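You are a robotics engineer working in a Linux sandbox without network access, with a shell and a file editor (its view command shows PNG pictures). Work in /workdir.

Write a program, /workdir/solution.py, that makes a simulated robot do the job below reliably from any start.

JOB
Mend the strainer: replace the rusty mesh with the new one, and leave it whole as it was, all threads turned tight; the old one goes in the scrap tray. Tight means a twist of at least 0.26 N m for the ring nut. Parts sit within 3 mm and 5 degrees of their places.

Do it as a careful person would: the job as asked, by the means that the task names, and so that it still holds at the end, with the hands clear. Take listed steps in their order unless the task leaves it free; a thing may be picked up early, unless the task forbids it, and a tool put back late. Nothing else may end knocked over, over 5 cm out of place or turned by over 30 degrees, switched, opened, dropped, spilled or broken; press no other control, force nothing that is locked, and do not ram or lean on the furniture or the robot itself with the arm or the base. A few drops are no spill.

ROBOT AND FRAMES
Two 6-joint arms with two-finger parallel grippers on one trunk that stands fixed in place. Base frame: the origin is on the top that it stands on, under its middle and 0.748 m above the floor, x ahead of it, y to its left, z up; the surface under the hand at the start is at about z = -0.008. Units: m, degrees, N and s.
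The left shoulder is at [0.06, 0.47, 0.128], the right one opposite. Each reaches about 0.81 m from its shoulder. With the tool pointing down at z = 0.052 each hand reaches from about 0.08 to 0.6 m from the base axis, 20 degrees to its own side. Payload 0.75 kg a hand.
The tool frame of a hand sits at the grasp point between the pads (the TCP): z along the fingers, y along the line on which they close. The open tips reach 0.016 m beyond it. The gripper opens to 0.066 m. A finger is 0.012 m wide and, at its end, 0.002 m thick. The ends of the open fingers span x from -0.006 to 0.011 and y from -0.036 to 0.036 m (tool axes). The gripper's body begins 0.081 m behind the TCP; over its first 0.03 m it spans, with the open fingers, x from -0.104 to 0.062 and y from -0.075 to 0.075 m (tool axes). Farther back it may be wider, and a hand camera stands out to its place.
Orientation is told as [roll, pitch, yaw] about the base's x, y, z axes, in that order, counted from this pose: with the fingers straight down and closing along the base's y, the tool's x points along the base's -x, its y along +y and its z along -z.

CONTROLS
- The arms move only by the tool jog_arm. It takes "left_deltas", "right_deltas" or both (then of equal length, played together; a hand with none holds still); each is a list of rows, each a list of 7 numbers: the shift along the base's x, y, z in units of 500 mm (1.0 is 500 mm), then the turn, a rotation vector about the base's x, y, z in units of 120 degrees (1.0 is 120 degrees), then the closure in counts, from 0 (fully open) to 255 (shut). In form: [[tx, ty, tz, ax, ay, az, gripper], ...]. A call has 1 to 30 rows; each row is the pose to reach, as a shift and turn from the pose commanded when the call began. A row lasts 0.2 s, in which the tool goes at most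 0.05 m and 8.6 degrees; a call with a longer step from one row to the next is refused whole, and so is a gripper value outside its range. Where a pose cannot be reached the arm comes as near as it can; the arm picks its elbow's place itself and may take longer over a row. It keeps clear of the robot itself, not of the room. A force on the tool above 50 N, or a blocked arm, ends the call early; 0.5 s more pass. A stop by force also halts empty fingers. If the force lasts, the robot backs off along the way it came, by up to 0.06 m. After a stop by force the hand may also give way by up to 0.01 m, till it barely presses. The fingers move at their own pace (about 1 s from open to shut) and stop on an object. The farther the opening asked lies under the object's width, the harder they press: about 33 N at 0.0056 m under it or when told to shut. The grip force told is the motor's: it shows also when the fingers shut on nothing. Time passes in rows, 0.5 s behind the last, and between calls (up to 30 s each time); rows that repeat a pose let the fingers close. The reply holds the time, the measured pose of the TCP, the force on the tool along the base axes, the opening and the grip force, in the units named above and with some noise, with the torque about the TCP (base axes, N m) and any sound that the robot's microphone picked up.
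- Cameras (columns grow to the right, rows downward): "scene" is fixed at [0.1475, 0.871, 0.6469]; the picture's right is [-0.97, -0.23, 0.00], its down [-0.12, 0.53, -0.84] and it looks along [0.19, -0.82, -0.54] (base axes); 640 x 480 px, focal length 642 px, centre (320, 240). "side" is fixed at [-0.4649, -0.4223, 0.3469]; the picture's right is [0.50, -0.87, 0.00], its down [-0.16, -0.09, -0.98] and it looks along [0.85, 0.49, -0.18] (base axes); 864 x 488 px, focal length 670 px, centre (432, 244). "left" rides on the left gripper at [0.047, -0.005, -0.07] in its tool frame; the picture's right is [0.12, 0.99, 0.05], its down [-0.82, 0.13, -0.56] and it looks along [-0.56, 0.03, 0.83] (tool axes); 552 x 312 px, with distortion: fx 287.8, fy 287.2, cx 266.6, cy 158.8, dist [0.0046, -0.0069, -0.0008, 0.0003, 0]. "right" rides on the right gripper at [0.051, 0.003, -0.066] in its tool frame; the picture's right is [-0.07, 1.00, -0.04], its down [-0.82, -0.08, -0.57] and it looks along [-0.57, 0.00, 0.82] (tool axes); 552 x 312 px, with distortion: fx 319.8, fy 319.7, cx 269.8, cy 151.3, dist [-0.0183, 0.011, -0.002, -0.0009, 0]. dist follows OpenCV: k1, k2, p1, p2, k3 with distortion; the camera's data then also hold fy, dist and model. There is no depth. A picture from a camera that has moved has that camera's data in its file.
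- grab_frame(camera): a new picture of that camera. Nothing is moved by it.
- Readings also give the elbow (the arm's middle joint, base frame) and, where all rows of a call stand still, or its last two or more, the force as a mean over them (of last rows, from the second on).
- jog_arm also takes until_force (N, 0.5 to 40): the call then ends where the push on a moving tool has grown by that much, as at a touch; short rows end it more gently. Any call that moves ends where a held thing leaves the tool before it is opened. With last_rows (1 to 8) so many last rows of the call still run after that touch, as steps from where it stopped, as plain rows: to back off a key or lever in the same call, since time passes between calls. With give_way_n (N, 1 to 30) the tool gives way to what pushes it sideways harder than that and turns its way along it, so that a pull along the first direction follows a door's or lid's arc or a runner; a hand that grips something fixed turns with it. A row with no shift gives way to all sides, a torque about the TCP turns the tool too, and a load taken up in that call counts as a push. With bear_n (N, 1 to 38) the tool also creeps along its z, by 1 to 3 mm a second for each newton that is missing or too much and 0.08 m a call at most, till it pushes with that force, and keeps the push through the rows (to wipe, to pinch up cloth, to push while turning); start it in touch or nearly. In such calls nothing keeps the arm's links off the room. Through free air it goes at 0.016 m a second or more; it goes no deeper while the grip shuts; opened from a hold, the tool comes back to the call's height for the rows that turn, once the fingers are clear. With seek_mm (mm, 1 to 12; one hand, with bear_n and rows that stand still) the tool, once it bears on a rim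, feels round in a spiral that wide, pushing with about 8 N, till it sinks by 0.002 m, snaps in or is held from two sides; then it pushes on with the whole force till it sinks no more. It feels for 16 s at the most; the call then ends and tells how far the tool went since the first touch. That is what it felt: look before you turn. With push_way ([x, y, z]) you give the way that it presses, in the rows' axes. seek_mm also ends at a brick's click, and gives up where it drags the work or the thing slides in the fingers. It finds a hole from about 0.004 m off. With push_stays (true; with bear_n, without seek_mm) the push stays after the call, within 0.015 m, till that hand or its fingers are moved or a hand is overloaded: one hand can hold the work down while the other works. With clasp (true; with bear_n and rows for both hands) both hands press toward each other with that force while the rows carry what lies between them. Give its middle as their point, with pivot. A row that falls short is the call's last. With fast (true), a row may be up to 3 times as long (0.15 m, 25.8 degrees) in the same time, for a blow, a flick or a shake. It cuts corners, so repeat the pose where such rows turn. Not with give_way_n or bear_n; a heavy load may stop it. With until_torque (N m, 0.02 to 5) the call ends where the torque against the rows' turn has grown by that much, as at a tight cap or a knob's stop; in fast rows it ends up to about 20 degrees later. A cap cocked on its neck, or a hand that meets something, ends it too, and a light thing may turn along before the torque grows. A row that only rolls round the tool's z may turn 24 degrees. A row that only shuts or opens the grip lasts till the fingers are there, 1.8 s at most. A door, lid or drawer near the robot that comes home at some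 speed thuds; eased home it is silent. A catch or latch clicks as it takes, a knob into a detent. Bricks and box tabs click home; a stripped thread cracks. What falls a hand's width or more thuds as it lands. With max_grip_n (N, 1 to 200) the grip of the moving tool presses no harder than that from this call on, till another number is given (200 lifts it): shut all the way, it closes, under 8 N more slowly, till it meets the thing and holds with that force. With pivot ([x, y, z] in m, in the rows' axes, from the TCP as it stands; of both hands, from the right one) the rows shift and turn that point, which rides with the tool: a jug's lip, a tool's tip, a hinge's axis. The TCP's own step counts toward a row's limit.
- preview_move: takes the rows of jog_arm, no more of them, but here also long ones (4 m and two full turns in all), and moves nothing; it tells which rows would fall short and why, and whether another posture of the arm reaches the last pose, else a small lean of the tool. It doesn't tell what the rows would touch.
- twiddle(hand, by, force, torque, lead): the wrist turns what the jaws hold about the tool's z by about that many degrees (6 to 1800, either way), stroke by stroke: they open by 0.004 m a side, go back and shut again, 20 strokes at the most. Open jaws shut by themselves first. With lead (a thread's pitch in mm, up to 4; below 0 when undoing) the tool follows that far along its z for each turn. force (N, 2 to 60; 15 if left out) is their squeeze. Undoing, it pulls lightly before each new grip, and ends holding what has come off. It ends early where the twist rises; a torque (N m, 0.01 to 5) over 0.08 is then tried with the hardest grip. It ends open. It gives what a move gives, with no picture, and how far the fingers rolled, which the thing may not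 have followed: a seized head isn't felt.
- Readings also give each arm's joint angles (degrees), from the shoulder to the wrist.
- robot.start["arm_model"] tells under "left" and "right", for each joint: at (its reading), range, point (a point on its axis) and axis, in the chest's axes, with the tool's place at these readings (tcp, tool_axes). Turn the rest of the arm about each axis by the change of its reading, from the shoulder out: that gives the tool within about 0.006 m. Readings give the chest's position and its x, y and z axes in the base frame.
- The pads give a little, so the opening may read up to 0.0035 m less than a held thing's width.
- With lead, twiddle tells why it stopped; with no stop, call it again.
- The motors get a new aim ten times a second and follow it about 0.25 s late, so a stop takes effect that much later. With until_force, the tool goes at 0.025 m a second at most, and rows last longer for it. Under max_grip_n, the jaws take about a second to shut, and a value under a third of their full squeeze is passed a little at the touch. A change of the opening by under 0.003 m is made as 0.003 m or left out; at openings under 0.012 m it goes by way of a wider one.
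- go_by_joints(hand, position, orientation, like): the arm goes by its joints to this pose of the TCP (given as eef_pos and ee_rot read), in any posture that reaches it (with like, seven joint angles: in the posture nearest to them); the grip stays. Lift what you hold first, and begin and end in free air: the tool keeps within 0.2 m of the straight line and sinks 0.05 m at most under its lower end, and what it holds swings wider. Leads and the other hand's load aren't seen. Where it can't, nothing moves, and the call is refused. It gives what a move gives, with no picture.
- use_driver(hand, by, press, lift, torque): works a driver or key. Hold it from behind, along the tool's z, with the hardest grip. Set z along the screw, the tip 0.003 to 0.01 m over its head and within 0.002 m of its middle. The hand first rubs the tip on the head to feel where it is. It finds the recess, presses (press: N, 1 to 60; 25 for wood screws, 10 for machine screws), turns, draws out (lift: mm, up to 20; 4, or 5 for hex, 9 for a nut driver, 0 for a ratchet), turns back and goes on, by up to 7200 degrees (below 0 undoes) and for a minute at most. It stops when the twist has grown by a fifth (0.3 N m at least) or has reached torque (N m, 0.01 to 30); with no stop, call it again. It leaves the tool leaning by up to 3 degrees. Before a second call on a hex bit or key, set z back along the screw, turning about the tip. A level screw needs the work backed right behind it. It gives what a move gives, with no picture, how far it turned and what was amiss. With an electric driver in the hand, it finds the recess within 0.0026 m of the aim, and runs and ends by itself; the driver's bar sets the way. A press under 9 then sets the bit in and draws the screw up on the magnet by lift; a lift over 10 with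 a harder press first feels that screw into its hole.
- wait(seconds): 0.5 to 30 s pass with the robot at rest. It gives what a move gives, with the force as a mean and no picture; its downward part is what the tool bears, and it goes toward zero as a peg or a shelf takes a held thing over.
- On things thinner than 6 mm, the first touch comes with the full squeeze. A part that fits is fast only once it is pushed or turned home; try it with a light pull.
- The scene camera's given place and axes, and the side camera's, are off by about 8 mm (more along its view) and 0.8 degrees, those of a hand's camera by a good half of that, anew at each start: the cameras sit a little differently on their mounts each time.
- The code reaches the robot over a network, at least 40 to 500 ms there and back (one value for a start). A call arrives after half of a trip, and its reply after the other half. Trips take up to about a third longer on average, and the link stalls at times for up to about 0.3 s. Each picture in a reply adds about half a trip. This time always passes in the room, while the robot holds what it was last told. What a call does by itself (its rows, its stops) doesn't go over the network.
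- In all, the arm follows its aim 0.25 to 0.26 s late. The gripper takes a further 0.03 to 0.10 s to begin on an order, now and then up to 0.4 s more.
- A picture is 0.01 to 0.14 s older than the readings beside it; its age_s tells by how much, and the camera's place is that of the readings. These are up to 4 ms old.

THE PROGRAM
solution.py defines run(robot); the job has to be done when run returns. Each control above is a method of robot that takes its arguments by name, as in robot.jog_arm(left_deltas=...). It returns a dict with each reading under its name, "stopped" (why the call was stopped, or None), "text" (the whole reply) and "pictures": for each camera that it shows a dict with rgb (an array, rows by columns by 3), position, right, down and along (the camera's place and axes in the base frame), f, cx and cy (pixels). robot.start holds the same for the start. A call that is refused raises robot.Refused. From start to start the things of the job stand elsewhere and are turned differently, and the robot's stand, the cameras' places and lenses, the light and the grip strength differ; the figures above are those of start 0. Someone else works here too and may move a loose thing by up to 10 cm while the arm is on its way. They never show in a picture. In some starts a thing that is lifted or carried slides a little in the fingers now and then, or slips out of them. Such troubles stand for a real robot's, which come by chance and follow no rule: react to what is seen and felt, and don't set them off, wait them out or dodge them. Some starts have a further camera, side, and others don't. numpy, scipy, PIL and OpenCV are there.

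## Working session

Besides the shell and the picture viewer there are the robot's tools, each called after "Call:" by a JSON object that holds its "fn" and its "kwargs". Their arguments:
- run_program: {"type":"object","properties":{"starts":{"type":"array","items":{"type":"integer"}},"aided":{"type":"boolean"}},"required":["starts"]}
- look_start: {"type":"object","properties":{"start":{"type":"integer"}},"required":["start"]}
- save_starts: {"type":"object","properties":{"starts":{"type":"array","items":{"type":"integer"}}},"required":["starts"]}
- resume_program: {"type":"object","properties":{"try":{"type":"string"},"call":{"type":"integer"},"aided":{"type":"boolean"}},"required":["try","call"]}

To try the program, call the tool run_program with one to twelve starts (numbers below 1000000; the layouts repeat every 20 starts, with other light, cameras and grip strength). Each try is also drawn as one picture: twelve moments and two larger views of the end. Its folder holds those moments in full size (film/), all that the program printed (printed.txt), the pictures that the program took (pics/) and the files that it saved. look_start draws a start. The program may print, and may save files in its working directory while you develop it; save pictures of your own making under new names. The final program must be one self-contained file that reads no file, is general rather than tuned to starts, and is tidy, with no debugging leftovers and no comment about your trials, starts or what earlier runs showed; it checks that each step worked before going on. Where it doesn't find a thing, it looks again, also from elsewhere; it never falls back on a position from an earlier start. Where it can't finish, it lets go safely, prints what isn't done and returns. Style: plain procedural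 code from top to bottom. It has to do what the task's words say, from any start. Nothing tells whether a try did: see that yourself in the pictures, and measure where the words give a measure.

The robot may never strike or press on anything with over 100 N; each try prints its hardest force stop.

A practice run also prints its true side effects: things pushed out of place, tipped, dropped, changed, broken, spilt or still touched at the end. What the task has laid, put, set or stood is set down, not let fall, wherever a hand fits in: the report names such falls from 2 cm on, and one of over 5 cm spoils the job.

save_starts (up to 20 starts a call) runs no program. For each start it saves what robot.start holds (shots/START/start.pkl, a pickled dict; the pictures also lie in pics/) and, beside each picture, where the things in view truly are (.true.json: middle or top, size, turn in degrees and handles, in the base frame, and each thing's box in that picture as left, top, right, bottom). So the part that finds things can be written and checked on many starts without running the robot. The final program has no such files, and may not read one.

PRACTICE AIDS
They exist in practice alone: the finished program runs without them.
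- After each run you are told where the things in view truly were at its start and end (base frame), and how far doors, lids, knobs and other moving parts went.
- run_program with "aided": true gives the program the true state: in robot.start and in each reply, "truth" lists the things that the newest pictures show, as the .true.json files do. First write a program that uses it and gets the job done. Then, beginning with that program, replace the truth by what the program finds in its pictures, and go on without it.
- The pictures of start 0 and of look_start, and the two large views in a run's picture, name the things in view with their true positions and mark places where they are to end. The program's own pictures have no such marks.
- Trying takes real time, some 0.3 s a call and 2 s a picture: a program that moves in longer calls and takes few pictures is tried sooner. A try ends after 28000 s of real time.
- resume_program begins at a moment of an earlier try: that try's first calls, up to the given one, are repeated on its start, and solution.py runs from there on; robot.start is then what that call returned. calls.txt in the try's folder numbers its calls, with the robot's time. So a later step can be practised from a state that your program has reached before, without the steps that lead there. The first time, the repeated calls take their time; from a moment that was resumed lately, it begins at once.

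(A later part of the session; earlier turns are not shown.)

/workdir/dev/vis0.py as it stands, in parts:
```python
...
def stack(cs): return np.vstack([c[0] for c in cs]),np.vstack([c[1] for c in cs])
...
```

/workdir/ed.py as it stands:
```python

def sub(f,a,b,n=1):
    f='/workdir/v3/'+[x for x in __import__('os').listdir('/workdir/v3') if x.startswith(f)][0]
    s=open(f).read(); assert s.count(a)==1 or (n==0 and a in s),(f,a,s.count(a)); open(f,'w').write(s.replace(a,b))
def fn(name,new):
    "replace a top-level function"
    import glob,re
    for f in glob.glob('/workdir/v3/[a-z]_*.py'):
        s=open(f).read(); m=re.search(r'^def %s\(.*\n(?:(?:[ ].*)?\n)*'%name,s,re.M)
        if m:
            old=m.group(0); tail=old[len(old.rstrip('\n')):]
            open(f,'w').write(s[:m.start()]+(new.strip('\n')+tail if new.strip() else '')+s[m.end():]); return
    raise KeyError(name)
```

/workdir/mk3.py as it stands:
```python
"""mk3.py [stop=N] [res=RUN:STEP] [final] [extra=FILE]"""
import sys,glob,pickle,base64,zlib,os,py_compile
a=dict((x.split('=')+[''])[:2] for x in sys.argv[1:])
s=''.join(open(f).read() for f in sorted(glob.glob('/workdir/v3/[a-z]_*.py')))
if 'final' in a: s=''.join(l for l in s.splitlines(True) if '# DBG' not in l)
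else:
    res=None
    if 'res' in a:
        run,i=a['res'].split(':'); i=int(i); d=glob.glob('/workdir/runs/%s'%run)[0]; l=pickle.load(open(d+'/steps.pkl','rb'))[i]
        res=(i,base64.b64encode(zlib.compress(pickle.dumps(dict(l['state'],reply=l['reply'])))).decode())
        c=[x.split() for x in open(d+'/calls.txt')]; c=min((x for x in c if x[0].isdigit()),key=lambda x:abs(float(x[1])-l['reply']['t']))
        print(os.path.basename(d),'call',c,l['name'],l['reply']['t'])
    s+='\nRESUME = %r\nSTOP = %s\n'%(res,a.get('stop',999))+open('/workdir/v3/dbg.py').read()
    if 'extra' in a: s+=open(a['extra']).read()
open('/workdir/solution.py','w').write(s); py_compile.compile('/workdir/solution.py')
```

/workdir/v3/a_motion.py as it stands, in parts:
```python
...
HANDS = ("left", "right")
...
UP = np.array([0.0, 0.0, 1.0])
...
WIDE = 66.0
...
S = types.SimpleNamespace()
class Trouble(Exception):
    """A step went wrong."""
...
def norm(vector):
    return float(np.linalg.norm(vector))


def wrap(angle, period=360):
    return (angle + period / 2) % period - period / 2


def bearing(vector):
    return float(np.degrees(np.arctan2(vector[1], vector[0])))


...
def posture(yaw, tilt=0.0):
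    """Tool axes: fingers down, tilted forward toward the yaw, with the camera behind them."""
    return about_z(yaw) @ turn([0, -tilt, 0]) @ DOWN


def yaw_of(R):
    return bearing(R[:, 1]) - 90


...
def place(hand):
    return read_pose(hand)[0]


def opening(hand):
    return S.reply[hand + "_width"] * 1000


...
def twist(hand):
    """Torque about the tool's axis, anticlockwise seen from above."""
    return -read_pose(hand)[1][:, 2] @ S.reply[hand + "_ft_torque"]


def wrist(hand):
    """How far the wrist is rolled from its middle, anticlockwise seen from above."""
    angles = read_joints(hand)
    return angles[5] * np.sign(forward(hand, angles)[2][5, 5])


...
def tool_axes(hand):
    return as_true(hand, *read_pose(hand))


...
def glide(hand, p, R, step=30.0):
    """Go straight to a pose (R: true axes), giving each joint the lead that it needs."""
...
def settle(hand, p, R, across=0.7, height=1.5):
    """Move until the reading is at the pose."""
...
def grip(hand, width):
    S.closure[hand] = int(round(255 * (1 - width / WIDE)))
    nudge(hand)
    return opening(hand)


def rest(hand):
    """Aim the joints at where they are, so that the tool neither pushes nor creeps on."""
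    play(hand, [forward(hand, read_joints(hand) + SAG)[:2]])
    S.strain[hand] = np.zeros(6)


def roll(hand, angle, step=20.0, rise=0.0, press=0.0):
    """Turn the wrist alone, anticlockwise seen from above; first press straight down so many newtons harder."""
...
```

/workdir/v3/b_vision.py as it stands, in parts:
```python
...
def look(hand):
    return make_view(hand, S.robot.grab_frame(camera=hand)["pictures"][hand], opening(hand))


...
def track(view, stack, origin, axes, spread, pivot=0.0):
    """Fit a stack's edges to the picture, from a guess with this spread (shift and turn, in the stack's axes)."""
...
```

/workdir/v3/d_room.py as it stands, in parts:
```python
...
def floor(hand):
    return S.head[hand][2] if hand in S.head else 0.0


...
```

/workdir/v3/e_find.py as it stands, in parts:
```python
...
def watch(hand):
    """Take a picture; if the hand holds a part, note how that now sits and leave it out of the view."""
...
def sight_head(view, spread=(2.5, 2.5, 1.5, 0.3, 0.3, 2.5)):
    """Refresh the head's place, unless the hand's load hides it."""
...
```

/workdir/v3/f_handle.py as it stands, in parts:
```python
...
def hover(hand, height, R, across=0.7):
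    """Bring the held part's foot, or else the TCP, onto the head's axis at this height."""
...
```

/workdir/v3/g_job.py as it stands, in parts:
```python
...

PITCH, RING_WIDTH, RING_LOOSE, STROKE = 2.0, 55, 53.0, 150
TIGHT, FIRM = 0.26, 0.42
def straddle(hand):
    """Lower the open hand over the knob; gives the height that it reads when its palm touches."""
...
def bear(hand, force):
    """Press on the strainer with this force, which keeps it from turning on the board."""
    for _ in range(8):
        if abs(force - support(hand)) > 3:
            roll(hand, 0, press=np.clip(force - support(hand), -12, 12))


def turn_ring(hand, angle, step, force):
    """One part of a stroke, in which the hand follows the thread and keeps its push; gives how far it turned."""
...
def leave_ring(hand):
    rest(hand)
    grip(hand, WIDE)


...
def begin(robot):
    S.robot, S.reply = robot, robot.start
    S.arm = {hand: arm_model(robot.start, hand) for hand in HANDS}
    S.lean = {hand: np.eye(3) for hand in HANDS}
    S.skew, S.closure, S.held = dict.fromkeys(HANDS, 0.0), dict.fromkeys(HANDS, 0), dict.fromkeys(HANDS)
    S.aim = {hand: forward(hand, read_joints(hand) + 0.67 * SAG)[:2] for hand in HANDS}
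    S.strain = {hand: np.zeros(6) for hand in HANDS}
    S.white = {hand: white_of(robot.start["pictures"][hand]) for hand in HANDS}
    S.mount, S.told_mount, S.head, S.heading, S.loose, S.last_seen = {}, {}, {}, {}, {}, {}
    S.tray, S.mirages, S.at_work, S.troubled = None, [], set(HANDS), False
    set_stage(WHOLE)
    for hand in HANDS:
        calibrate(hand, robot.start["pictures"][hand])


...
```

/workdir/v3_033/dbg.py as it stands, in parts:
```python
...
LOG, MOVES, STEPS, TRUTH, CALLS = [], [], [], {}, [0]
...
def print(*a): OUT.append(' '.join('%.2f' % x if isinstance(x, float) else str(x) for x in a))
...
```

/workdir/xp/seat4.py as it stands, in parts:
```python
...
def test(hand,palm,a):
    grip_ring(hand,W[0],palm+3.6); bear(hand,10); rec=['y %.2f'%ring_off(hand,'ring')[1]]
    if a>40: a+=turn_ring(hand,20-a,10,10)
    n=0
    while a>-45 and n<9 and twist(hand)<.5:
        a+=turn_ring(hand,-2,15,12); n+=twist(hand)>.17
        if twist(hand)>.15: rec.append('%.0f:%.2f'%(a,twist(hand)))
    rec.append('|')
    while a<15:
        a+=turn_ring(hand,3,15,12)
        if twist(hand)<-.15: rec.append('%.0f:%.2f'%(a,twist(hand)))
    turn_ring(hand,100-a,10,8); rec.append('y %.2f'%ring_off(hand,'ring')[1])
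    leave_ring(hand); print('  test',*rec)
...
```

View /tmp/m.png

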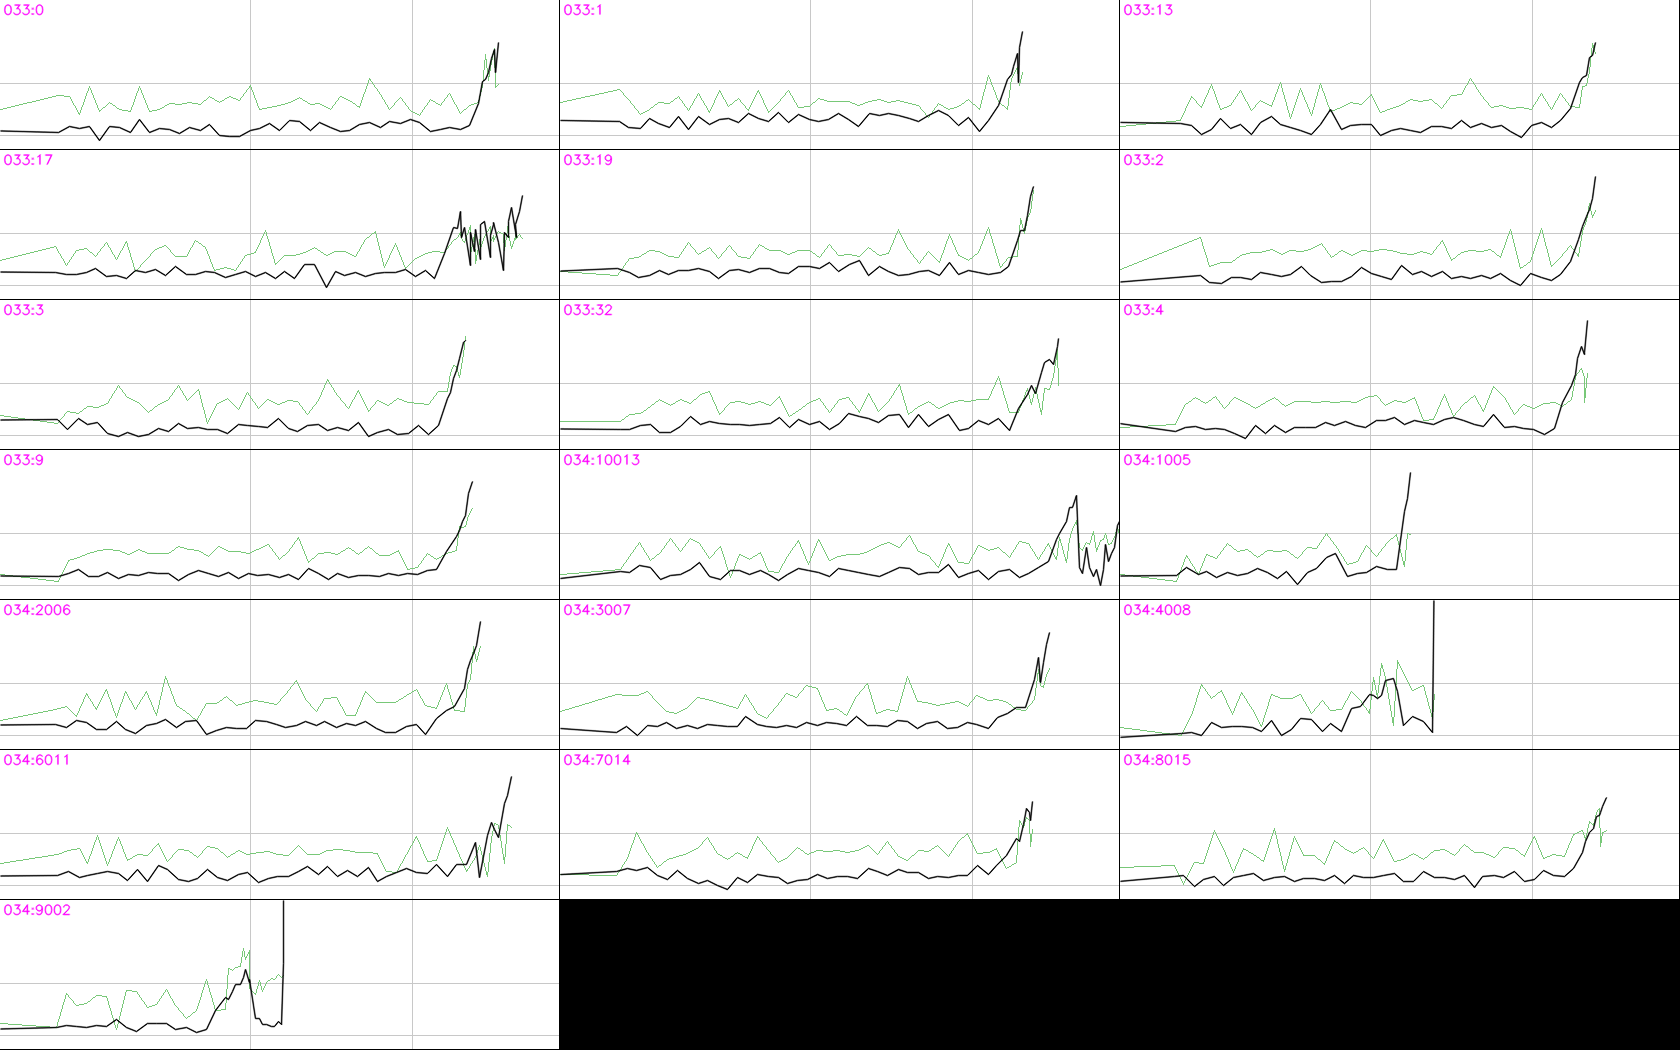

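```bash
cd /workdir && cp -r v3 v3_039 && python3 - <<'E'
from ed import *
fn('grip_ring','''
def swivel(hand, angle, height):
    """Roll the wrist of the open hand to this angle, at this height round the bowl; gives the tool's upright axes."""
    glide(hand, np.r_[place(hand)[:2], height], posture(yaw_of(tool_axes(hand))))
    roll(hand, angle - wrist(hand))
    sight_head(watch(hand), (3, 3, 1.5, 0.5, 0.5, 6))
    return posture(yaw_of(tool_axes(hand)))


def ring_offset(hand):
    """Where the ring nut lies in the tool's axes."""
    view = watch(hand)
    fit = track(view, {"ring": -10}, S.head[hand] + (S.stack["ring"] + 10) * UP, np.eye(3), (1.5, 1.5, 1, 0.1, 0.1, 0.01))
    return view.tool.T @ (fit.origin - view.tcp)


def grip_ring(hand, start, height):
    """Take hold of the ring nut at this height, with the wrist rolled to this angle."""
    for _ in range(3):
        R = swivel(hand, start, height + 7)
        hover(hand, height + 2 - floor(hand), R, 0.9)
        for _ in range(4):
            settle(hand, np.r_[S.head[hand][:2], height], R, 1.1, 0.6)
            rest(hand)
            if abs(place(hand)[2] - height) < 0.8 and norm((place(hand) - S.head[hand])[:2]) < 1.5:
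                break
        print("grip", place(hand) - np.r_[S.head[hand][:2], height], S.heading[hand] - S.first_heading)  # DBG
        if abs(grip(hand, RING_WIDTH - 7) - RING_WIDTH) < 3:
            S.middles.append(ring_offset(hand)[1])
            return
        grip(hand, WIDE)
        height -= 0.7
    raise Trouble("the fingers miss the ring nut")


def centre_bowl(hand, palm):
    """Square the loose bowl up in the ring nut with light pinches from two sides.
    The hand stands a little off the axis, so that rolling the wrist brings the nut finely between the fingers."""
    middle = np.median(S.middles)
    for angle in (0, 90):
        R = swivel(hand, angle, palm + 16)
        settle(hand, np.r_[(S.head[hand] - 3 * R[:, 0])[:2], palm + 12], R, 0.6, 1)
        rest(hand)
        rec = []  # DBG
        for _ in range(10):
            along, across = ring_offset(hand)[:2] - [0, middle]
            rec.append('%.2f' % across)  # DBG
            if abs(across) > 0.06:
                roll(hand, np.clip(-bearing([max(along, 2), across]), -15, 15), 5)
                continue
            grip(hand, BOWL_WIDTH)
            across = ring_offset(hand)[1] - middle
            rec.append('[w%.1f %.2f]' % (opening(hand), across))  # DBG
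            grip(hand, WIDE)
            if abs(across) < 0.15:
                break
        print("  pinch", *rec, "x", along, "wrist", wrist(hand) - angle, "mid", middle)  # DBG
''')
sub('g_','PITCH, RING_WIDTH, RING_LOOSE, STROKE = 2.0, 55, 53.0, 150','PITCH, RING_WIDTH, BOWL_WIDTH, RING_LOOSE, STROKE = 2.0, 55, 39, 53.0, 150')
sub('g_','S.tray, S.mirages, S.at_work, S.troubled = None, [], set(HANDS), False','S.tray, S.mirages, S.middles, S.at_work, S.troubled = None, [], [], set(HANDS), False')
E
cat > xp/seat5.py <<'E'

def tr(tag):
    look(S.worker); g=lambda n: TRUTH[n]; h=g('strainer head'); a=wrap(g('ring nut')['yaw']-h['yaw'])
    print(tag, 'L',len(LOG)-1,'ring', a, 'head', h['yaw'], np.round((np.array(g('strainer bowl')['centre'])-h['centre'])*1000))
    return a
def test(hand,palm,a):
    grip_ring(hand,30,palm+3.6); bear(hand,10); rec=[]
    if a>40: a+=turn_ring(hand,24-a,10,10)
    n=0
    while a>-30 and n<10 and twist(hand)<.5:
        a+=turn_ring(hand,-2,15,12); n+=twist(hand)>.17
        if twist(hand)>.15: rec.append('%.0f:%.2f'%(a,twist(hand)))
    rec.append('|')
    while a<15:
        a+=turn_ring(hand,3,15,12)
        if twist(hand)<-.15: rec.append('%.0f:%.2f'%(a,twist(hand)))
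    a+=turn_ring(hand,100-a,10,8)
    leave_ring(hand); print('  test',*rec); return a
def open_up():
    hand=S.worker; rnd=np.random.default_rng(int(S.head[hand][0]))
    palm=straddle(hand); a=test(hand,palm,0)
    for w in (-150,-60,60,150): grip_ring(hand,w,palm+3.6); leave_ring(hand)
    print('middles',*S.middles)
    for i in range(6):
        R=swivel(hand,rnd.uniform(-90,90),palm+16); settle(hand,np.r_[(S.head[hand]+rnd.choice([-2,2])*R[:,1])[:2],palm+12],R); grip(hand,39); grip(hand,WIDE)
        tr('off'); centre_bowl(hand,palm); a=test(hand,palm,a)
    print('middles',*S.middles)
    raise SystemError
E
python3 mk3.py extra=xp/seat5.py; grep -n "def watch" -A22 v3/e_find.py; grep -n "def sight_head" -A25 v3/e_find.py
```

```text
16:def watch(hand):
17-    """Take a picture; if the hand holds a part, note how that now sits and leave it out of the view."""
18-    view, held = look(hand), S.held[hand]
19-    if held:
20-        if opening(hand) < 5:
21-            raise Trouble("the %s has left the fingers" % held.name)
22-        guess = view.tcp + view.tool @ held.origin, view.tool @ held.axes
23-        pivot = -held.origin @ held.axes[:, 2]
24-        near, far = [track(view, held.stack, *guess, spread, pivot) for spread in ((1, 0.7, 1, 0.7, 1.5, 0.01), (4, 1, 5, 2, 9, 0.01))]
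25-        fit = far if far.score > near.score + 0.04 else near
26-        held.origin, held.axes = view.tool.T @ (fit.origin - view.tcp), view.tool.T @ fit.axes
27-        shadow = np.zeros(view.hidden.shape, np.uint8)
28-        cv2.fillConvexPoly(shadow, cv2.convexHull(pixels_of(view, hull(held.stack, fit.origin, fit.axes)).astype(np.int32)), 1)
29-        view.hidden |= cv2.dilate(shadow, np.ones((9, 9))) > 0
30-    return view
31-
32-
33-def gaze(hand, spot, height, yaw=None):
34-    """Look at a spot from at least this far above it, past the fingers and what they hold."""
35-    yaw = outward(hand, spot) if yaw is None else yaw
36-    for _ in range(3):
37-        back, side = 0.4 * height - 20, 0.56 * (height + 68) if S.held[hand] else 0
38-        p = max((spot + about_z(yaw) @ [-back, way * side, height] for way in (-1, 1)),
145:def sight_head(view, spread=(2.5, 2.5, 1.5, 0.3, 0.3, 2.5)):
146-    """Refresh the head's place, unless the hand's load hides it."""
147-    seen = judge(view, S.stack, S.head[view.hand], about_z(S.heading[view.hand])).seen
148-    if seen > 0.11:
149-        fit = fit_head(view, spread)
150-        if fit.score > min(SEEN, seen):
151-            note_head(view, fit)
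152-        elif seen > 0.25:
153-            raise Trouble("the strainer is not where it was")
154-
155-
156-def detect_head(view):
157-    """The strainer anywhere in a picture: by its knob, or else by its round parts."""
158-    hand = view.hand
159-    if S.stage == WHOLE:
160-        _, _, sizes, middles = cv2.connectedComponentsWithStats(coloured(view, "red").astype(np.uint8))
161-        spots = spots_at(view, middles, floor(hand) + 146)
162-        areas = sizes[:, 4] * (((spots - view.eye) @ view.axes[:, 2]) / view.picture["f"]) ** 2
163-        feet, pivot, spread = spots[(areas > 800) & (areas < 4000) & (sizes[:, 4] > 400)] - 146 * UP, 146, (8, 8, 8, 3, 3, 5)
164-    else:
165-        round_parts = {name: foot for name, foot in S.stack.items() if name != "head"}
166-        places = sorted(scan(view, round_parts, S.head[hand], np.eye(3), 160), key=lambda entry: -entry[0])
167-        feet, pivot, spread = [origin for _, origin, _ in places[:3]], 60, (3, 3, 4, 1.5, 1.5, 5)
168-    fits = [track(view, S.stack, foot, about_z(heading), spread, pivot) for foot in feet[:4] for heading in range(-180, 0, 15)]
169-    fits = close_fits(view, S.stack, [(fit.score, fit.origin, fit.axes) for fit in fits], (3, 3, 3, 1, 1, 2), pivot)
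170-    return best(fit for fit in fits if fit.seen > (0.3 if S.held[hand] else 0.6))
```

Call:
{"fn": "run_program", "kwargs": {"starts": [0,1,2,3,4], "aided": true}}

```text
start 0: the program ran to its end; ended at 949 s after 801 calls; force stops 0; side effects: none; picture: runs/040_start0/film.png
truly, at the start (base frame, m): new mesh middle [0.179, -0.057, 0.028], turned 170.0 degrees; swirl plug middle [0.251, 0.028, 0.104], turned -91.0 degrees; strainer bowl middle [0.251, 0.028, 0.098], turned -91.0 degrees; ring nut middle [0.251, 0.028, 0.057], turned -91.0 degrees; drain knob middle [0.251, 0.028, 0.142], turned -91.0 degrees; rusty mesh middle [0.251, 0.028, 0.074], turned -91.0 degrees; scrap top [0.351, -0.157, 0.004], turned 83.0 degrees; strainer head middle [0.251, 0.028, 0.03], turned -91.0 degrees; strainer board middle [0.312, 0.033, -0.004], turned -95.0 degrees; scrap tray middle [0.351, -0.157, 0.011], turned 83.0 degrees; teal t-shirt middle [0.581, -0.168, 0.024], its own corners (two of the hem, then the upper outer ends) [[0.66, -0.171, -0.006], [0.587, -0.172, -0.006], [0.541, -0.065, -0.007], [0.628, -0.249, -0.007]], the middle of its top edge [0.499, -0.137, -0.003], 20% lying open; strainer leaflet middle [0.627, 0.222, 0.125], turned -100.0 degrees
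truly, at the end (base frame, m): new mesh middle [0.179, -0.056, 0.028], turned 170.0 degrees; swirl plug middle [0.251, 0.032, 0.104], turned -91.0 degrees; strainer bowl middle [0.252, 0.033, 0.098], turned -90.0 degrees; ring nut middle [0.251, 0.033, 0.057], turned 11.0 degrees; drain knob middle [0.252, 0.033, 0.142], turned -90.0 degrees; rusty mesh middle [0.251, 0.032, 0.074], turned -91.0 degrees; scrap top [0.351, -0.156, 0.004], turned 83.0 degrees; strainer head middle [0.251, 0.033, 0.03], turned -91.0 degrees; strainer board middle [0.312, 0.034, -0.004], turned -96.0 degrees; scrap tray middle [0.351, -0.156, 0.011], turned 83.0 degrees; teal t-shirt middle [0.581, -0.168, 0.024], its own corners (two of the hem, then the upper outer ends) [[0.66, -0.171, -0.006], [0.587, -0.172, -0.006], [0.541, -0.065, -0.007], [0.628, -0.249, -0.007]], the middle of its top edge [0.499, -0.137, -0.003], 20% lying open; folded teal t-shirt middle [0.517, -0.446, 0.028], turned 85.0 degrees; folded teal t-shirt middle [0.516, -0.441, 0.006], turned 84.0 degrees; strainer leaflet middle [0.627, 0.222, 0.125], turned -100.0 degrees; linen tray middle [0.517, -0.443, -0.002], turned 85.0 degrees
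END Traceback (most recent call last):
  File "solution.py", line 1745, in run
    try: _run(robot)
         ~~~~^^^^^^^
  File "solution.py", line 1687, in run
    if stuck or not attempt(step, *arguments):
                    ~~~~~~~^^^^^^^^^^^^^^^^^^
  File "solution.py", line 1735, in attempt
   steps 2 t 948.9 L 151 M 650

start 1: the program ran to its end; ended at 1171 s after 828 calls; force stops 0; side effects: none; picture: runs/040_start1/film.png
truly, at the start (base frame, m): new mesh middle [0.253, -0.095, 0.035], turned 156.0 degrees; swirl plug middle [0.211, 0.106, 0.112], turned -94.0 degrees; strainer bowl middle [0.211, 0.106, 0.105], turned -94.0 degrees; ring nut middle [0.211, 0.106, 0.064], turned -94.0 degrees; drain knob middle [0.211, 0.106, 0.149], turned -94.0 degrees; rusty mesh middle [0.211, 0.106, 0.081], turned -94.0 degrees; scrap top [0.361, -0.063, 0.012], turned 101.0 degrees; scrap tray middle [0.361, -0.063, 0.019], turned 101.0 degrees; strainer leaflet middle [0.529, 0.331, 0.132], turned -85.0 degrees; strainer head middle [0.211, 0.106, 0.038], turned -94.0 degrees; strainer board middle [0.282, 0.099, 0.004], turned -79.0 degrees; teal t-shirt middle [0.598, -0.015, 0.032], its own corners (two of the hem, then the upper outer ends) [[0.674, 0.005, 0.001], [0.605, -0.017, 0.001], [0.53, 0.072, 0.001], [0.667, -0.08, 0.001]], the middle of its top edge [0.511, -0.009, 0.005], 20% lying open
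truly, at the end (base frame, m): new mesh middle [0.254, -0.093, 0.035], turned 156.0 degrees; swirl plug middle [0.213, 0.114, 0.112], turned -95.0 degrees; strainer bowl middle [0.213, 0.114, 0.105], turned -97.0 degrees; ring nut middle [0.213, 0.114, 0.065], turned 8.0 degrees; drain knob middle [0.213, 0.114, 0.149], turned -97.0 degrees; rusty mesh middle [0.213, 0.114, 0.081], turned -95.0 degrees; scrap top [0.361, -0.062, 0.012], turned 101.0 degrees; strainer head middle [0.213, 0.114, 0.038], turned -95.0 degrees; strainer board middle [0.283, 0.101, 0.004], turned -79.0 degrees; scrap tray middle [0.361, -0.062, 0.019], turned 101.0 degrees; sock airer board middle [0.194, 0.082, -0.254], turned -79.0 degrees; strainer leaflet middle [0.529, 0.331, 0.132], turned -85.0 degrees; teal t-shirt middle [0.598, -0.015, 0.032], its own corners (two of the hem, then the upper outer ends) [[0.674, 0.005, 0.001], [0.605, -0.017, 0.001], [0.53, 0.072, 0.001], [0.667, -0.08, 0.001]], the middle of its top edge [0.511, -0.009, 0.005], 20% lying open; sock airer arm middle [0.162, 0.393, -0.245], turned -79.0 degrees; sock airer arm middle [0.103, 0.381, -0.245], turned -79.0 degrees; sock airer arm middle [0.221, 0.405, -0.245], turned -79.0 degrees
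END Traceback (most recent call last):
  File "solution.py", line 1745, in run
    try: _run(robot)
         ~~~~^^^^^^^
  File "solution.py", line 1687, in run
    if stuck or not attempt(step, *arguments):
                    ~~~~~~~^^^^^^^^^^^^^^^^^^
  File "solution.py", line 1735, in attempt
   steps 2 t 1170.9 L 173 M 655

start 2: the program ran to its end; ended at 768 s after 767 calls; force stops 0; side effects: none; picture: runs/040_start2/film.png
truly, at the start (base frame, m): new mesh middle [0.145, 0.042, 0.03], turned 1.0 degrees; swirl plug middle [0.199, -0.047, 0.106], turned -109.0 degrees; strainer bowl middle [0.199, -0.047, 0.1], turned -109.0 degrees; ring nut middle [0.199, -0.047, 0.059], turned -109.0 degrees; drain knob middle [0.199, -0.047, 0.143], turned -109.0 degrees; rusty mesh middle [0.199, -0.047, 0.076], turned -109.0 degrees; scrap top [0.24, -0.184, 0.006], turned 173.0 degrees; scrap tray middle [0.24, -0.184, 0.013], turned 173.0 degrees; strainer head middle [0.199, -0.047, 0.032], turned -109.0 degrees; strainer board middle [0.263, -0.032, -0.002], turned -100.0 degrees; teal t-shirt middle [0.516, -0.253, 0.026], its own corners (two of the hem, then the upper outer ends) [[0.595, -0.262, -0.004], [0.522, -0.258, -0.004], [0.484, -0.148, -0.005], [0.556, -0.338, -0.005]], the middle of its top edge [0.437, -0.216, -0.001], 20% lying open; strainer leaflet middle [0.582, 0.11, 0.127], turned -103.0 degrees; folded teal t-shirt middle [0.43, -0.526, 0.029], turned 81.0 degrees; folded teal t-shirt middle [0.43, -0.52, 0.008], turned 79.0 degrees
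truly, at the end (base frame, m): new mesh middle [0.144, 0.041, 0.03], turned 1.0 degrees; swirl plug middle [0.191, -0.049, 0.106], turned -116.0 degrees; strainer bowl middle [0.19, -0.049, 0.1], turned -116.0 degrees; ring nut middle [0.191, -0.049, 0.059], turned -6.0 degrees; drain knob middle [0.19, -0.049, 0.143], turned -116.0 degrees; rusty mesh middle [0.191, -0.049, 0.076], turned -116.0 degrees; scrap top [0.238, -0.185, 0.006], turned 173.0 degrees; strainer head middle [0.191, -0.049, 0.032], turned -116.0 degrees; strainer board middle [0.262, -0.032, -0.002], turned -100.0 degrees; scrap tray middle [0.238, -0.185, 0.013], turned 173.0 degrees; sock airer foot middle [0.184, -0.018, -0.245], turned -55.0 degrees; sock airer board middle [0.175, -0.016, -0.259], turned -100.0 degrees; sock peg middle [0.056, -0.173, -0.233], turned -100.0 degrees; sock peg middle [0.047, -0.222, -0.233], turned -100.0 degrees; teal t-shirt middle [0.516, -0.253, 0.026], its own corners (two of the hem, then the upper outer ends) [[0.595, -0.262, -0.004], [0.522, -0.258, -0.004], [0.484, -0.148, -0.005], [0.556, -0.338, -0.005]], the middle of its top edge [0.437, -0.216, -0.001], 20% lying open; sock airer hub middle [0.131, 0.169, -0.256], turned -100.0 degrees
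END Traceback (most recent call last):
  File "solution.py", line 1745, in run
    try: _run(robot)
         ~~~~^^^^^^^
  File "solution.py", line 1687, in run
    if stuck or not attempt(step, *arguments):
                    ~~~~~~~^^^^^^^^^^^^^^^^^^
  File "solution.py", line 1735, in attempt
   steps 2 t 768.1 L 163 M 604

start 3: the program ran to its end; ended at 733 s after 670 calls; force stops 0; side effects: none; picture: runs/040_start3/film.png
truly, at the start (base frame, m): new mesh middle [0.17, 0.067, 0.029], turned 51.0 degrees; swirl plug middle [0.259, 0.061, 0.105], turned -91.0 degrees; strainer bowl middle [0.259, 0.061, 0.099], turned -91.0 degrees; ring nut middle [0.259, 0.061, 0.057], turned -91.0 degrees; drain knob middle [0.259, 0.061, 0.142], turned -91.0 degrees; rusty mesh middle [0.259, 0.061, 0.075], turned -91.0 degrees; scrap top [0.374, -0.094, 0.005], turned -16.0 degrees; strainer head middle [0.259, 0.061, 0.031], turned -91.0 degrees; scrap tray middle [0.374, -0.094, 0.012], turned -16.0 degrees; strainer board middle [0.316, 0.061, -0.003], turned -85.0 degrees; strainer leaflet middle [0.59, 0.322, 0.126], turned -78.0 degrees; teal t-shirt middle [0.617, -0.088, 0.025], its own corners (two of the hem, then the upper outer ends) [[0.696, -0.076, -0.006], [0.625, -0.091, -0.006], [0.56, 0.006, -0.006], [0.679, -0.16, -0.006]], the middle of its top edge [0.532, -0.072, -0.002], 20% lying open
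truly, at the end (base frame, m): new mesh middle [0.171, 0.069, 0.029], turned 51.0 degrees; swirl plug middle [0.263, 0.072, 0.105], turned -94.0 degrees; strainer bowl middle [0.263, 0.072, 0.099], turned -96.0 degrees; ring nut middle [0.263, 0.073, 0.058], turned 10.0 degrees; drain knob middle [0.263, 0.072, 0.142], turned -96.0 degrees; rusty mesh middle [0.263, 0.072, 0.075], turned -94.0 degrees; scrap top [0.374, -0.092, 0.005], turned -16.0 degrees; strainer head middle [0.263, 0.073, 0.031], turned -94.0 degrees; strainer board middle [0.317, 0.063, -0.003], turned -85.0 degrees; scrap tray middle [0.374, -0.092, 0.012], turned -16.0 degrees; teal t-shirt middle [0.617, -0.088, 0.025], its own corners (two of the hem, then the upper outer ends) [[0.696, -0.076, -0.006], [0.625, -0.091, -0.006], [0.56, 0.006, -0.006], [0.679, -0.16, -0.006]], the middle of its top edge [0.532, -0.072, -0.002], 20% lying open; strainer leaflet middle [0.59, 0.322, 0.126], turned -78.0 degrees
END Traceback (most recent call last):
  File "solution.py", line 1745, in run
    try: _run(robot)
         ~~~~^^^^^^^
  File "solution.py", line 1687, in run
    if stuck or not attempt(step, *arguments):
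                    ~~~~~~~^^^^^^^^^^^^^^^^^^
  File "solution.py", line 1735, in attempt
   steps 2 t 732.5 L 137 M 533

start 4: the program ran to its end; ended at 985 s after 812 calls; force stops 0; side effects: none; picture: runs/040_start4/film.png
truly, at the start (base frame, m): new mesh middle [0.171, -0.18, 0.028], turned -144.0 degrees; swirl plug middle [0.239, 0.008, 0.104], turned -105.0 degrees; strainer bowl middle [0.239, 0.008, 0.098], turned -105.0 degrees; ring nut middle [0.239, 0.008, 0.057], turned -105.0 degrees; drain knob middle [0.239, 0.008, 0.141], turned -105.0 degrees; rusty mesh middle [0.239, 0.008, 0.074], turned -105.0 degrees; scrap top [0.287, -0.153, 0.004], turned 2.0 degrees; strainer head middle [0.239, 0.008, 0.03], turned -105.0 degrees; scrap tray middle [0.287, -0.153, 0.011], turned 2.0 degrees; strainer board middle [0.302, 0.014, -0.004], turned -96.0 degrees; teal t-shirt middle [0.568, -0.19, 0.024], its own corners (two of the hem, then the upper outer ends) [[0.647, -0.194, -0.006], [0.575, -0.194, -0.007], [0.53, -0.087, -0.007], [0.614, -0.272, -0.007]], the middle of its top edge [0.487, -0.158, -0.003], 20% lying open; strainer leaflet middle [0.616, 0.18, 0.125], turned -93.0 degrees; folded teal t-shirt middle [0.501, -0.468, 0.027], turned 85.0 degrees; folded teal t-shirt middle [0.5, -0.462, 0.006], turned 83.0 degrees; linen tray middle [0.501, -0.465, -0.002], turned 84.0 degrees
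truly, at the end (base frame, m): new mesh middle [0.172, -0.177, 0.028], turned -144.0 degrees; swirl plug middle [0.242, 0.02, 0.104], turned -106.0 degrees; strainer bowl middle [0.242, 0.02, 0.098], turned -106.0 degrees; ring nut middle [0.242, 0.02, 0.057], turned -21.0 degrees; drain knob middle [0.242, 0.02, 0.141], turned -106.0 degrees; rusty mesh middle [0.242, 0.02, 0.074], turned -106.0 degrees; scrap top [0.288, -0.15, 0.004], turned 2.0 degrees; strainer head middle [0.242, 0.02, 0.03], turned -106.0 degrees; strainer board middle [0.303, 0.017, -0.004], turned -96.0 degrees; scrap tray middle [0.288, -0.15, 0.011], turned 2.0 degrees; folded teal t-shirt middle [0.501, -0.468, 0.027], turned 85.0 degrees; teal t-shirt middle [0.568, -0.19, 0.024], its own corners (two of the hem, then the upper outer ends) [[0.647, -0.194, -0.006], [0.575, -0.194, -0.007], [0.53, -0.087, -0.007], [0.614, -0.272, -0.007]], the middle of its top edge [0.487, -0.158, -0.003], 20% lying open; strainer leaflet middle [0.616, 0.18, 0.125], turned -93.0 degrees; folded teal t-shirt middle [0.5, -0.462, 0.006], turned 83.0 degrees; linen tray middle [0.501, -0.465, -0.002], turned 84.0 degrees
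END Traceback (most recent call last):
  File "solution.py", line 1745, in run
    try: _run(robot)
         ~~~~^^^^^^^
  File "solution.py", line 1687, in run
    if stuck or not attempt(step, *arguments):
                    ~~~~~~~^^^^^^^^^^^^^^^^^^
  File "solution.py", line 1735, in attempt
   steps 2 t 985.1 L 182 M 630
```

```bash
cd /workdir && for i in 0 1 2 3 4; do echo == $i; grep -E "^  |middles|Trouble|!!" runs/040_start$i/out.txt | sed 's/ mid .*//; s/0\././g' | cut -c1-200; done
```

```text
== 0
  test -0:.43 -2:.51 | 0:-.37 4:-.35 6:-.29
middles .18 .06 .24 .15 .12
  pinch .05 [w39.1 .02] x 3.20 wrist .87
  pinch -.83 -.39 -.34 .75 .24 .12 .78 -.37 -.04 [w39.1 -.07] x 4.30 wrist -1.47
  test 1:.30 -0:.28 -2:.55 | 0:-.36
  pinch .22 .05 [w39.1 -.13] x 2.19 wrist -5.05
  pinch -.26 -.23 -.13 -.30 .94 -.10 .85 -.02 [w39.1 -.23] -.39 -.03 [w39.1 -.07] x 3.58 wrist -6.22
  test |
  pinch .51 -.12 .15 -.31 -.05 [w39.1 .09] x 3.20 wrist -4.42
  pinch -.16 -.04 [w39.1 .05] x 3.33 wrist 2.02
  test |
  pinch 1.57 .98 -.21 -.11 .03 [w39.1 -.21] -.26 -.02 [w39.1 -.07] x 4.08 wrist -21.70
  pinch -.75 -.49 -.03 [w39.1 .10] x 2.24 wrist 25.85
  test 8:.34 5:.31 3:.33 1:.33 0:.48 -1:.78 | 1:-.32 3:-.34 6:-.32
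  pinch -.58 .45 -.07 -.00 [w39.1 -.07] x 3.41 wrist 5.18
  pinch -.34 -.75 .94 -.07 .83 -.26 -.02 [w39.1 .00] x 3.54 wrist -4.91
  test |
  pinch .18 .10 -.13 -.09 .00 [w39.1 -.08] x 2.74 wrist -3.43
  pinch -.35 -.64 .47 -.30 .63 -.18 -.34 -.03 [w39.1 -.03] x 2.85 wrist 15.98
  test |
middles .18 .06 .24 .15 .12 .02 -.01 -.03 -.02 .02 .02
  File "solution.py", line 1745, in run
    try: _run(robot)
         ~~~~^^^^^^^
  File "solution.py", line 1687, in run
    if stuck or not attempt(step, *arguments):
                    ~~~~~~~^^^^^^^^^^^^^^^^^^
  File "solution.py", line 1735, in attempt
    return _attempt(step, *arguments)
  File "solution.py", line 1663, in attempt
    step(*arguments)
    ~~~~^^^^^^^^^^^^
  File "solution.py", line 1778, in open_up
    raise SystemError
== 1
  test -0:.42 -0:.88 | 1:-.33 3:-.34 6:-.34
middles .36 .03 .09 .01 -.03
  pinch -.39 .02 [w39.0 .62] -.03 [w39.0 .11] x 3.46 wrist 7.77
  pinch .62 -.42 .04 [w39.0 .01] x 3.01 wrist -4.43
  test |
  pinch -.36 -.23 .59 .69 -.98 -.22 -.36 -.22 .69 -.35 x 3.29 wrist 9.86
  pinch .28 -.05 [w39.0 -.23] -.10 -.02 [w39.0 -.06] x 3.84 wrist -5.14
  test |
  pinch -.67 .57 -.38 -.22 .82 -.25 -.29 -.04 [w39.0 .89] .29 .54 x 2.92 wrist -5.35
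  pinch .59 -.15 .16 .02 [w39.0 .34] .11 -.10 .03 [w39.0 .16] .26 -.15 .30 x 2.33 wrist -25.57
  test |
  pinch -.09 .46 -.00 [w39.0 .46] .01 [w39.0 -.37] .04 [w39.0 -.39] .45 -.46 -.53 .25 -.16 x 2.24 wrist 1.77
  pinch -.97 -.08 .22 -.17 .31 -.07 .05 [w39.0 -.18] -.08 .05 [w39.0 -.14] x 3.68 wrist 12.34
  test |
  pinch -.38 .49 -.65 .26 -.01 [w39.0 .69] .11 -.08 .68 -.55 -.26 x 3.93 wrist 5.62
  pinch -.32 .05 [w39.0 -.09] x 2.85 wrist 4.14
  test |
  pinch -.92 .23 .32 -.26 -.38 .04 [w39.0 .58] .10 .17 1.03 -.72 x 3.61 wrist 7.64
  pinch .02 [w39.0 -.07] x 2.47 wrist -1.71
  test |
middles .36 .03 .09 .01 -.03 .11 .18 -.05 .08 .02 .16
  File "solution.py", line 1745, in run
    try: _run(robot)
         ~~~~^^^^^^^
  File "solution.py", line 1687, in run
    if stuck or not attempt(step, *arguments):
                    ~~~~~~~^^^^^^^^^^^^^^^^^^
  File "solution.py", line 1735, in attempt
    return _attempt(step, *arguments)
  File "solution.py", line 1663, in attempt
    step(*arguments)
    ~~~~^^^^^^^^^^^^
  File "solution.py", line 1778, in open_up
    raise SystemError
== 2
  test 0:.40 -1:.48 -4:.52 |
middles .07 -.07 -.02 -.12 -.11
  pinch -.10 .02 [w38.8 -.24] -.28 .06 -.05 [w38.8 .36] .29 -.35 .73 -.45 -.45 x 2.92 wrist 13.45
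  pinch .64 -.19 .52 -.36 .46 -.00 [w38.8 .12] x 2.73 wrist -2.13
  test |
  pinch -.69 .27 .09 -.09 -.16 -.41 .59 -.24 .13 -.01 [w38.8 .05] x 2.62 wrist 9.10
  pinch 1.11 -.19 .55 -.01 [w38.8 .11] x 2.79 wrist -22.68
  test -1:.29 -3:.31 -5:.33 -6:.44 -8:.52 | -8:-.26 -5:-.29 -3:-.30
  pinch -.03 [w38.8 .47] .63 -.47 .10 -.13 -.06 [w38.8 -.07] x 2.49 wrist -3.07
  pinch .10 -.00 [w38.8 -.05] x 3.04 wrist -2.66
  test |
  pinch -.84 .35 -.21 .26 .05 [w38.8 .58] .55 -.18 -.25 -.06 .26 x 3.73 wrist .63
  pinch .07 -.02 [w38.8 -.08] x 3.01 wrist -2.34
  test |
  pinch .23 .42 .17 -.35 -.28 .31 -.62 .51 -.10 -.11 x 2.42 wrist -5.20
  pinch .47 -1.13 .72 -.94 1.12 -.36 .06 [w38.8 -.02] x 2.71 wrist -1.83
  test |
  pinch .34 .46 -.26 .06 -.09 .06 [w38.8 .07] x 3.19 wrist -8.08
  pinch .47 -.51 .48 -.14 .25 .00 [w38.8 .01] x 3.42 wrist -1.57
  test |
middles .07 -.07 -.02 -.12 -.11 -.14 -.14 -.14 -.10 -.09 -.09
  File "solution.py", line 1745, in run
    try: _run(robot)
         ~~~~^^^^^^^
  File "solution.py", line 1687, in run
    if stuck or not attempt(step, *arguments):
                    ~~~~~~~^^^^^^^^^^^^^^^^^^
  File "solution.py", line 1735, in attempt
    return _attempt(step, *arguments)
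  File "solution.py", line 1663, in attempt
    step(*arguments)
    ~~~~^^^^^^^^^^^^
  File "solution.py", line 1778, in open_up
    raise SystemError
== 3
  test -0:.33 -1:.72 | 1:-.31 4:-.28 6:-.29
middles -.04 -.04 .02 -.01 .08
  pinch .03 [w39.1 .14] x 3.97 wrist 1.09
  pinch .05 [w39.1 -.03] x 3.34 wrist -2.28
  test 5:.26 3:.29 1:.26 0:.38 -2:.54 | -2:-.17 1:-.30
  pinch .33 -.18 -.05 [w39.1 -.13] x 2.35 wrist -2.24
  pinch .66 -.73 .06 -.24 -.06 [w39.1 -.05] x 3.43 wrist 2.40
  test |
  pinch .14 -.11 -.05 [w39.1 .01] x 4.51 wrist -2.03
  pinch -1.43 -.37 .57 .09 .21 .48 -.31 -.03 [w39.1 -.01] x 3.33 wrist 1.03
  test 21:.15 3:.24 1:.26 -0:.27 -1:.61 | 1:-.32
  pinch -.67 .24 -.02 [w39.1 -.01] x 4.12 wrist 4.84
  pinch 1.22 -.33 .02 [w39.1 -.31] .31 .37 -.22 -.03 [w39.1 .01] x 3.44 wrist -17.83
  test -1:.27 -2:.51 | -2:-.17
  pinch -.14 .03 [w39.1 .21] .17 .03 [w39.1 .13] x 3.82 wrist -.02
  pinch .70 -.65 .10 .40 -.17 -.09 .02 [w39.1 .00] x 3.21 wrist -7.05
  test 21:.16 3:.21 1:.23 -1:.25 -2:.36 -4:.51 |
  pinch .63 -.40 .37 -.01 [w39.1 -.06] x 2.47 wrist -11.54
  pinch -.47 -.06 -.07 -.08 .03 [w39.1 -.06] x 3.20 wrist 9.86
  test |
middles -.04 -.04 .02 -.01 .08 -.13 -.18 -.20 -.13 -.19 -.13
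  File "solution.py", line 1745, in run
    try: _run(robot)
         ~~~~^^^^^^^
  File "solution.py", line 1687, in run
    if stuck or not attempt(step, *arguments):
                    ~~~~~~~^^^^^^^^^^^^^^^^^^
  File "solution.py", line 1735, in attempt
    return _attempt(step, *arguments)
  File "solution.py", line 1663, in attempt
    step(*arguments)
    ~~~~^^^^^^^^^^^^
  File "solution.py", line 1778, in open_up
    raise SystemError
== 4
  test -0:.58 | 5:-.23 7:-.39 11:-.38 14:-.40
middles .15 -.05 -.00 -.13 -.02
  pinch .09 .04 [w38.9 -.59] .30 -.34 .09 -.58 .65 -.37 .05 [w38.9 .04] x 2.85 wrist 7.53
  pinch -.46 1.43 -.16 -.13 -.04 [w38.9 -.78] .16 -.01 [w38.9 -.19] -.71 -.25 .01 [w38.9 .18] x 3.76 wrist 9.46
  test |
  pinch -.17 .02 [w38.9 .07] x 1.79 wrist 5.36
  pinch -1.04 -.52 .88 .37 -.31 -.18 .25 .36 -.67 -.17 x 2.77 wrist 17.45
  test |
  pinch -.10 .26 .63 -.25 .06 [w38.9 -.49] -.53 .10 .12 .13 .06 x 3.33 wrist -5.40
  pinch .09 -1.07 .01 [w38.9 -.95] -.76 .83 .25 -.43 .81 -.70 -.61 x 3.32 wrist 19.89
  test |
  pinch 1.04 -.43 -.07 .00 [w38.9 .09] x 4.22 wrist -6.69
  pinch -.31 -.47 -.51 .50 -.02 [w38.9 .42] .56 .43 -.35 -.40 -.12 x 3.17 wrist 11.71
  test 17:.35 16:.50 |
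  pinch -.20 .09 .35 .01 [w38.9 .07] x 2.19 wrist -2.73
  pinch -1.24 .71 -.20 -.13 .01 [w38.9 .16] .81 .60 -.64 -.80 .50 x 2.94 wrist -4.78
  test |
  pinch .23 .21 .12 -.17 -.01 [w38.9 .08] x 3.21 wrist -8.97
  pinch -1.06 .74 .89 -.07 -.04 [w38.9 -.17] -.19 .07 -.62 .12 .19 x 3.58 wrist -4.65
  test |
middles .15 -.05 -.00 -.13 -.02 .14 .13 .19 .22 -.11 .13
  File "solution.py", line 1745, in run
    try: _run(robot)
         ~~~~^^^^^^^
  File "solution.py", line 1687, in run
    if stuck or not attempt(step, *arguments):
                    ~~~~~~~^^^^^^^^^^^^^^^^^^
  File "solution.py", line 1735, in attempt
    return _attempt(step, *arguments)
  File "solution.py", line 1663, in attempt
    step(*arguments)
    ~~~~^^^^^^^^^^^^
  File "solution.py", line 1778, in open_up
    raise SystemError
```

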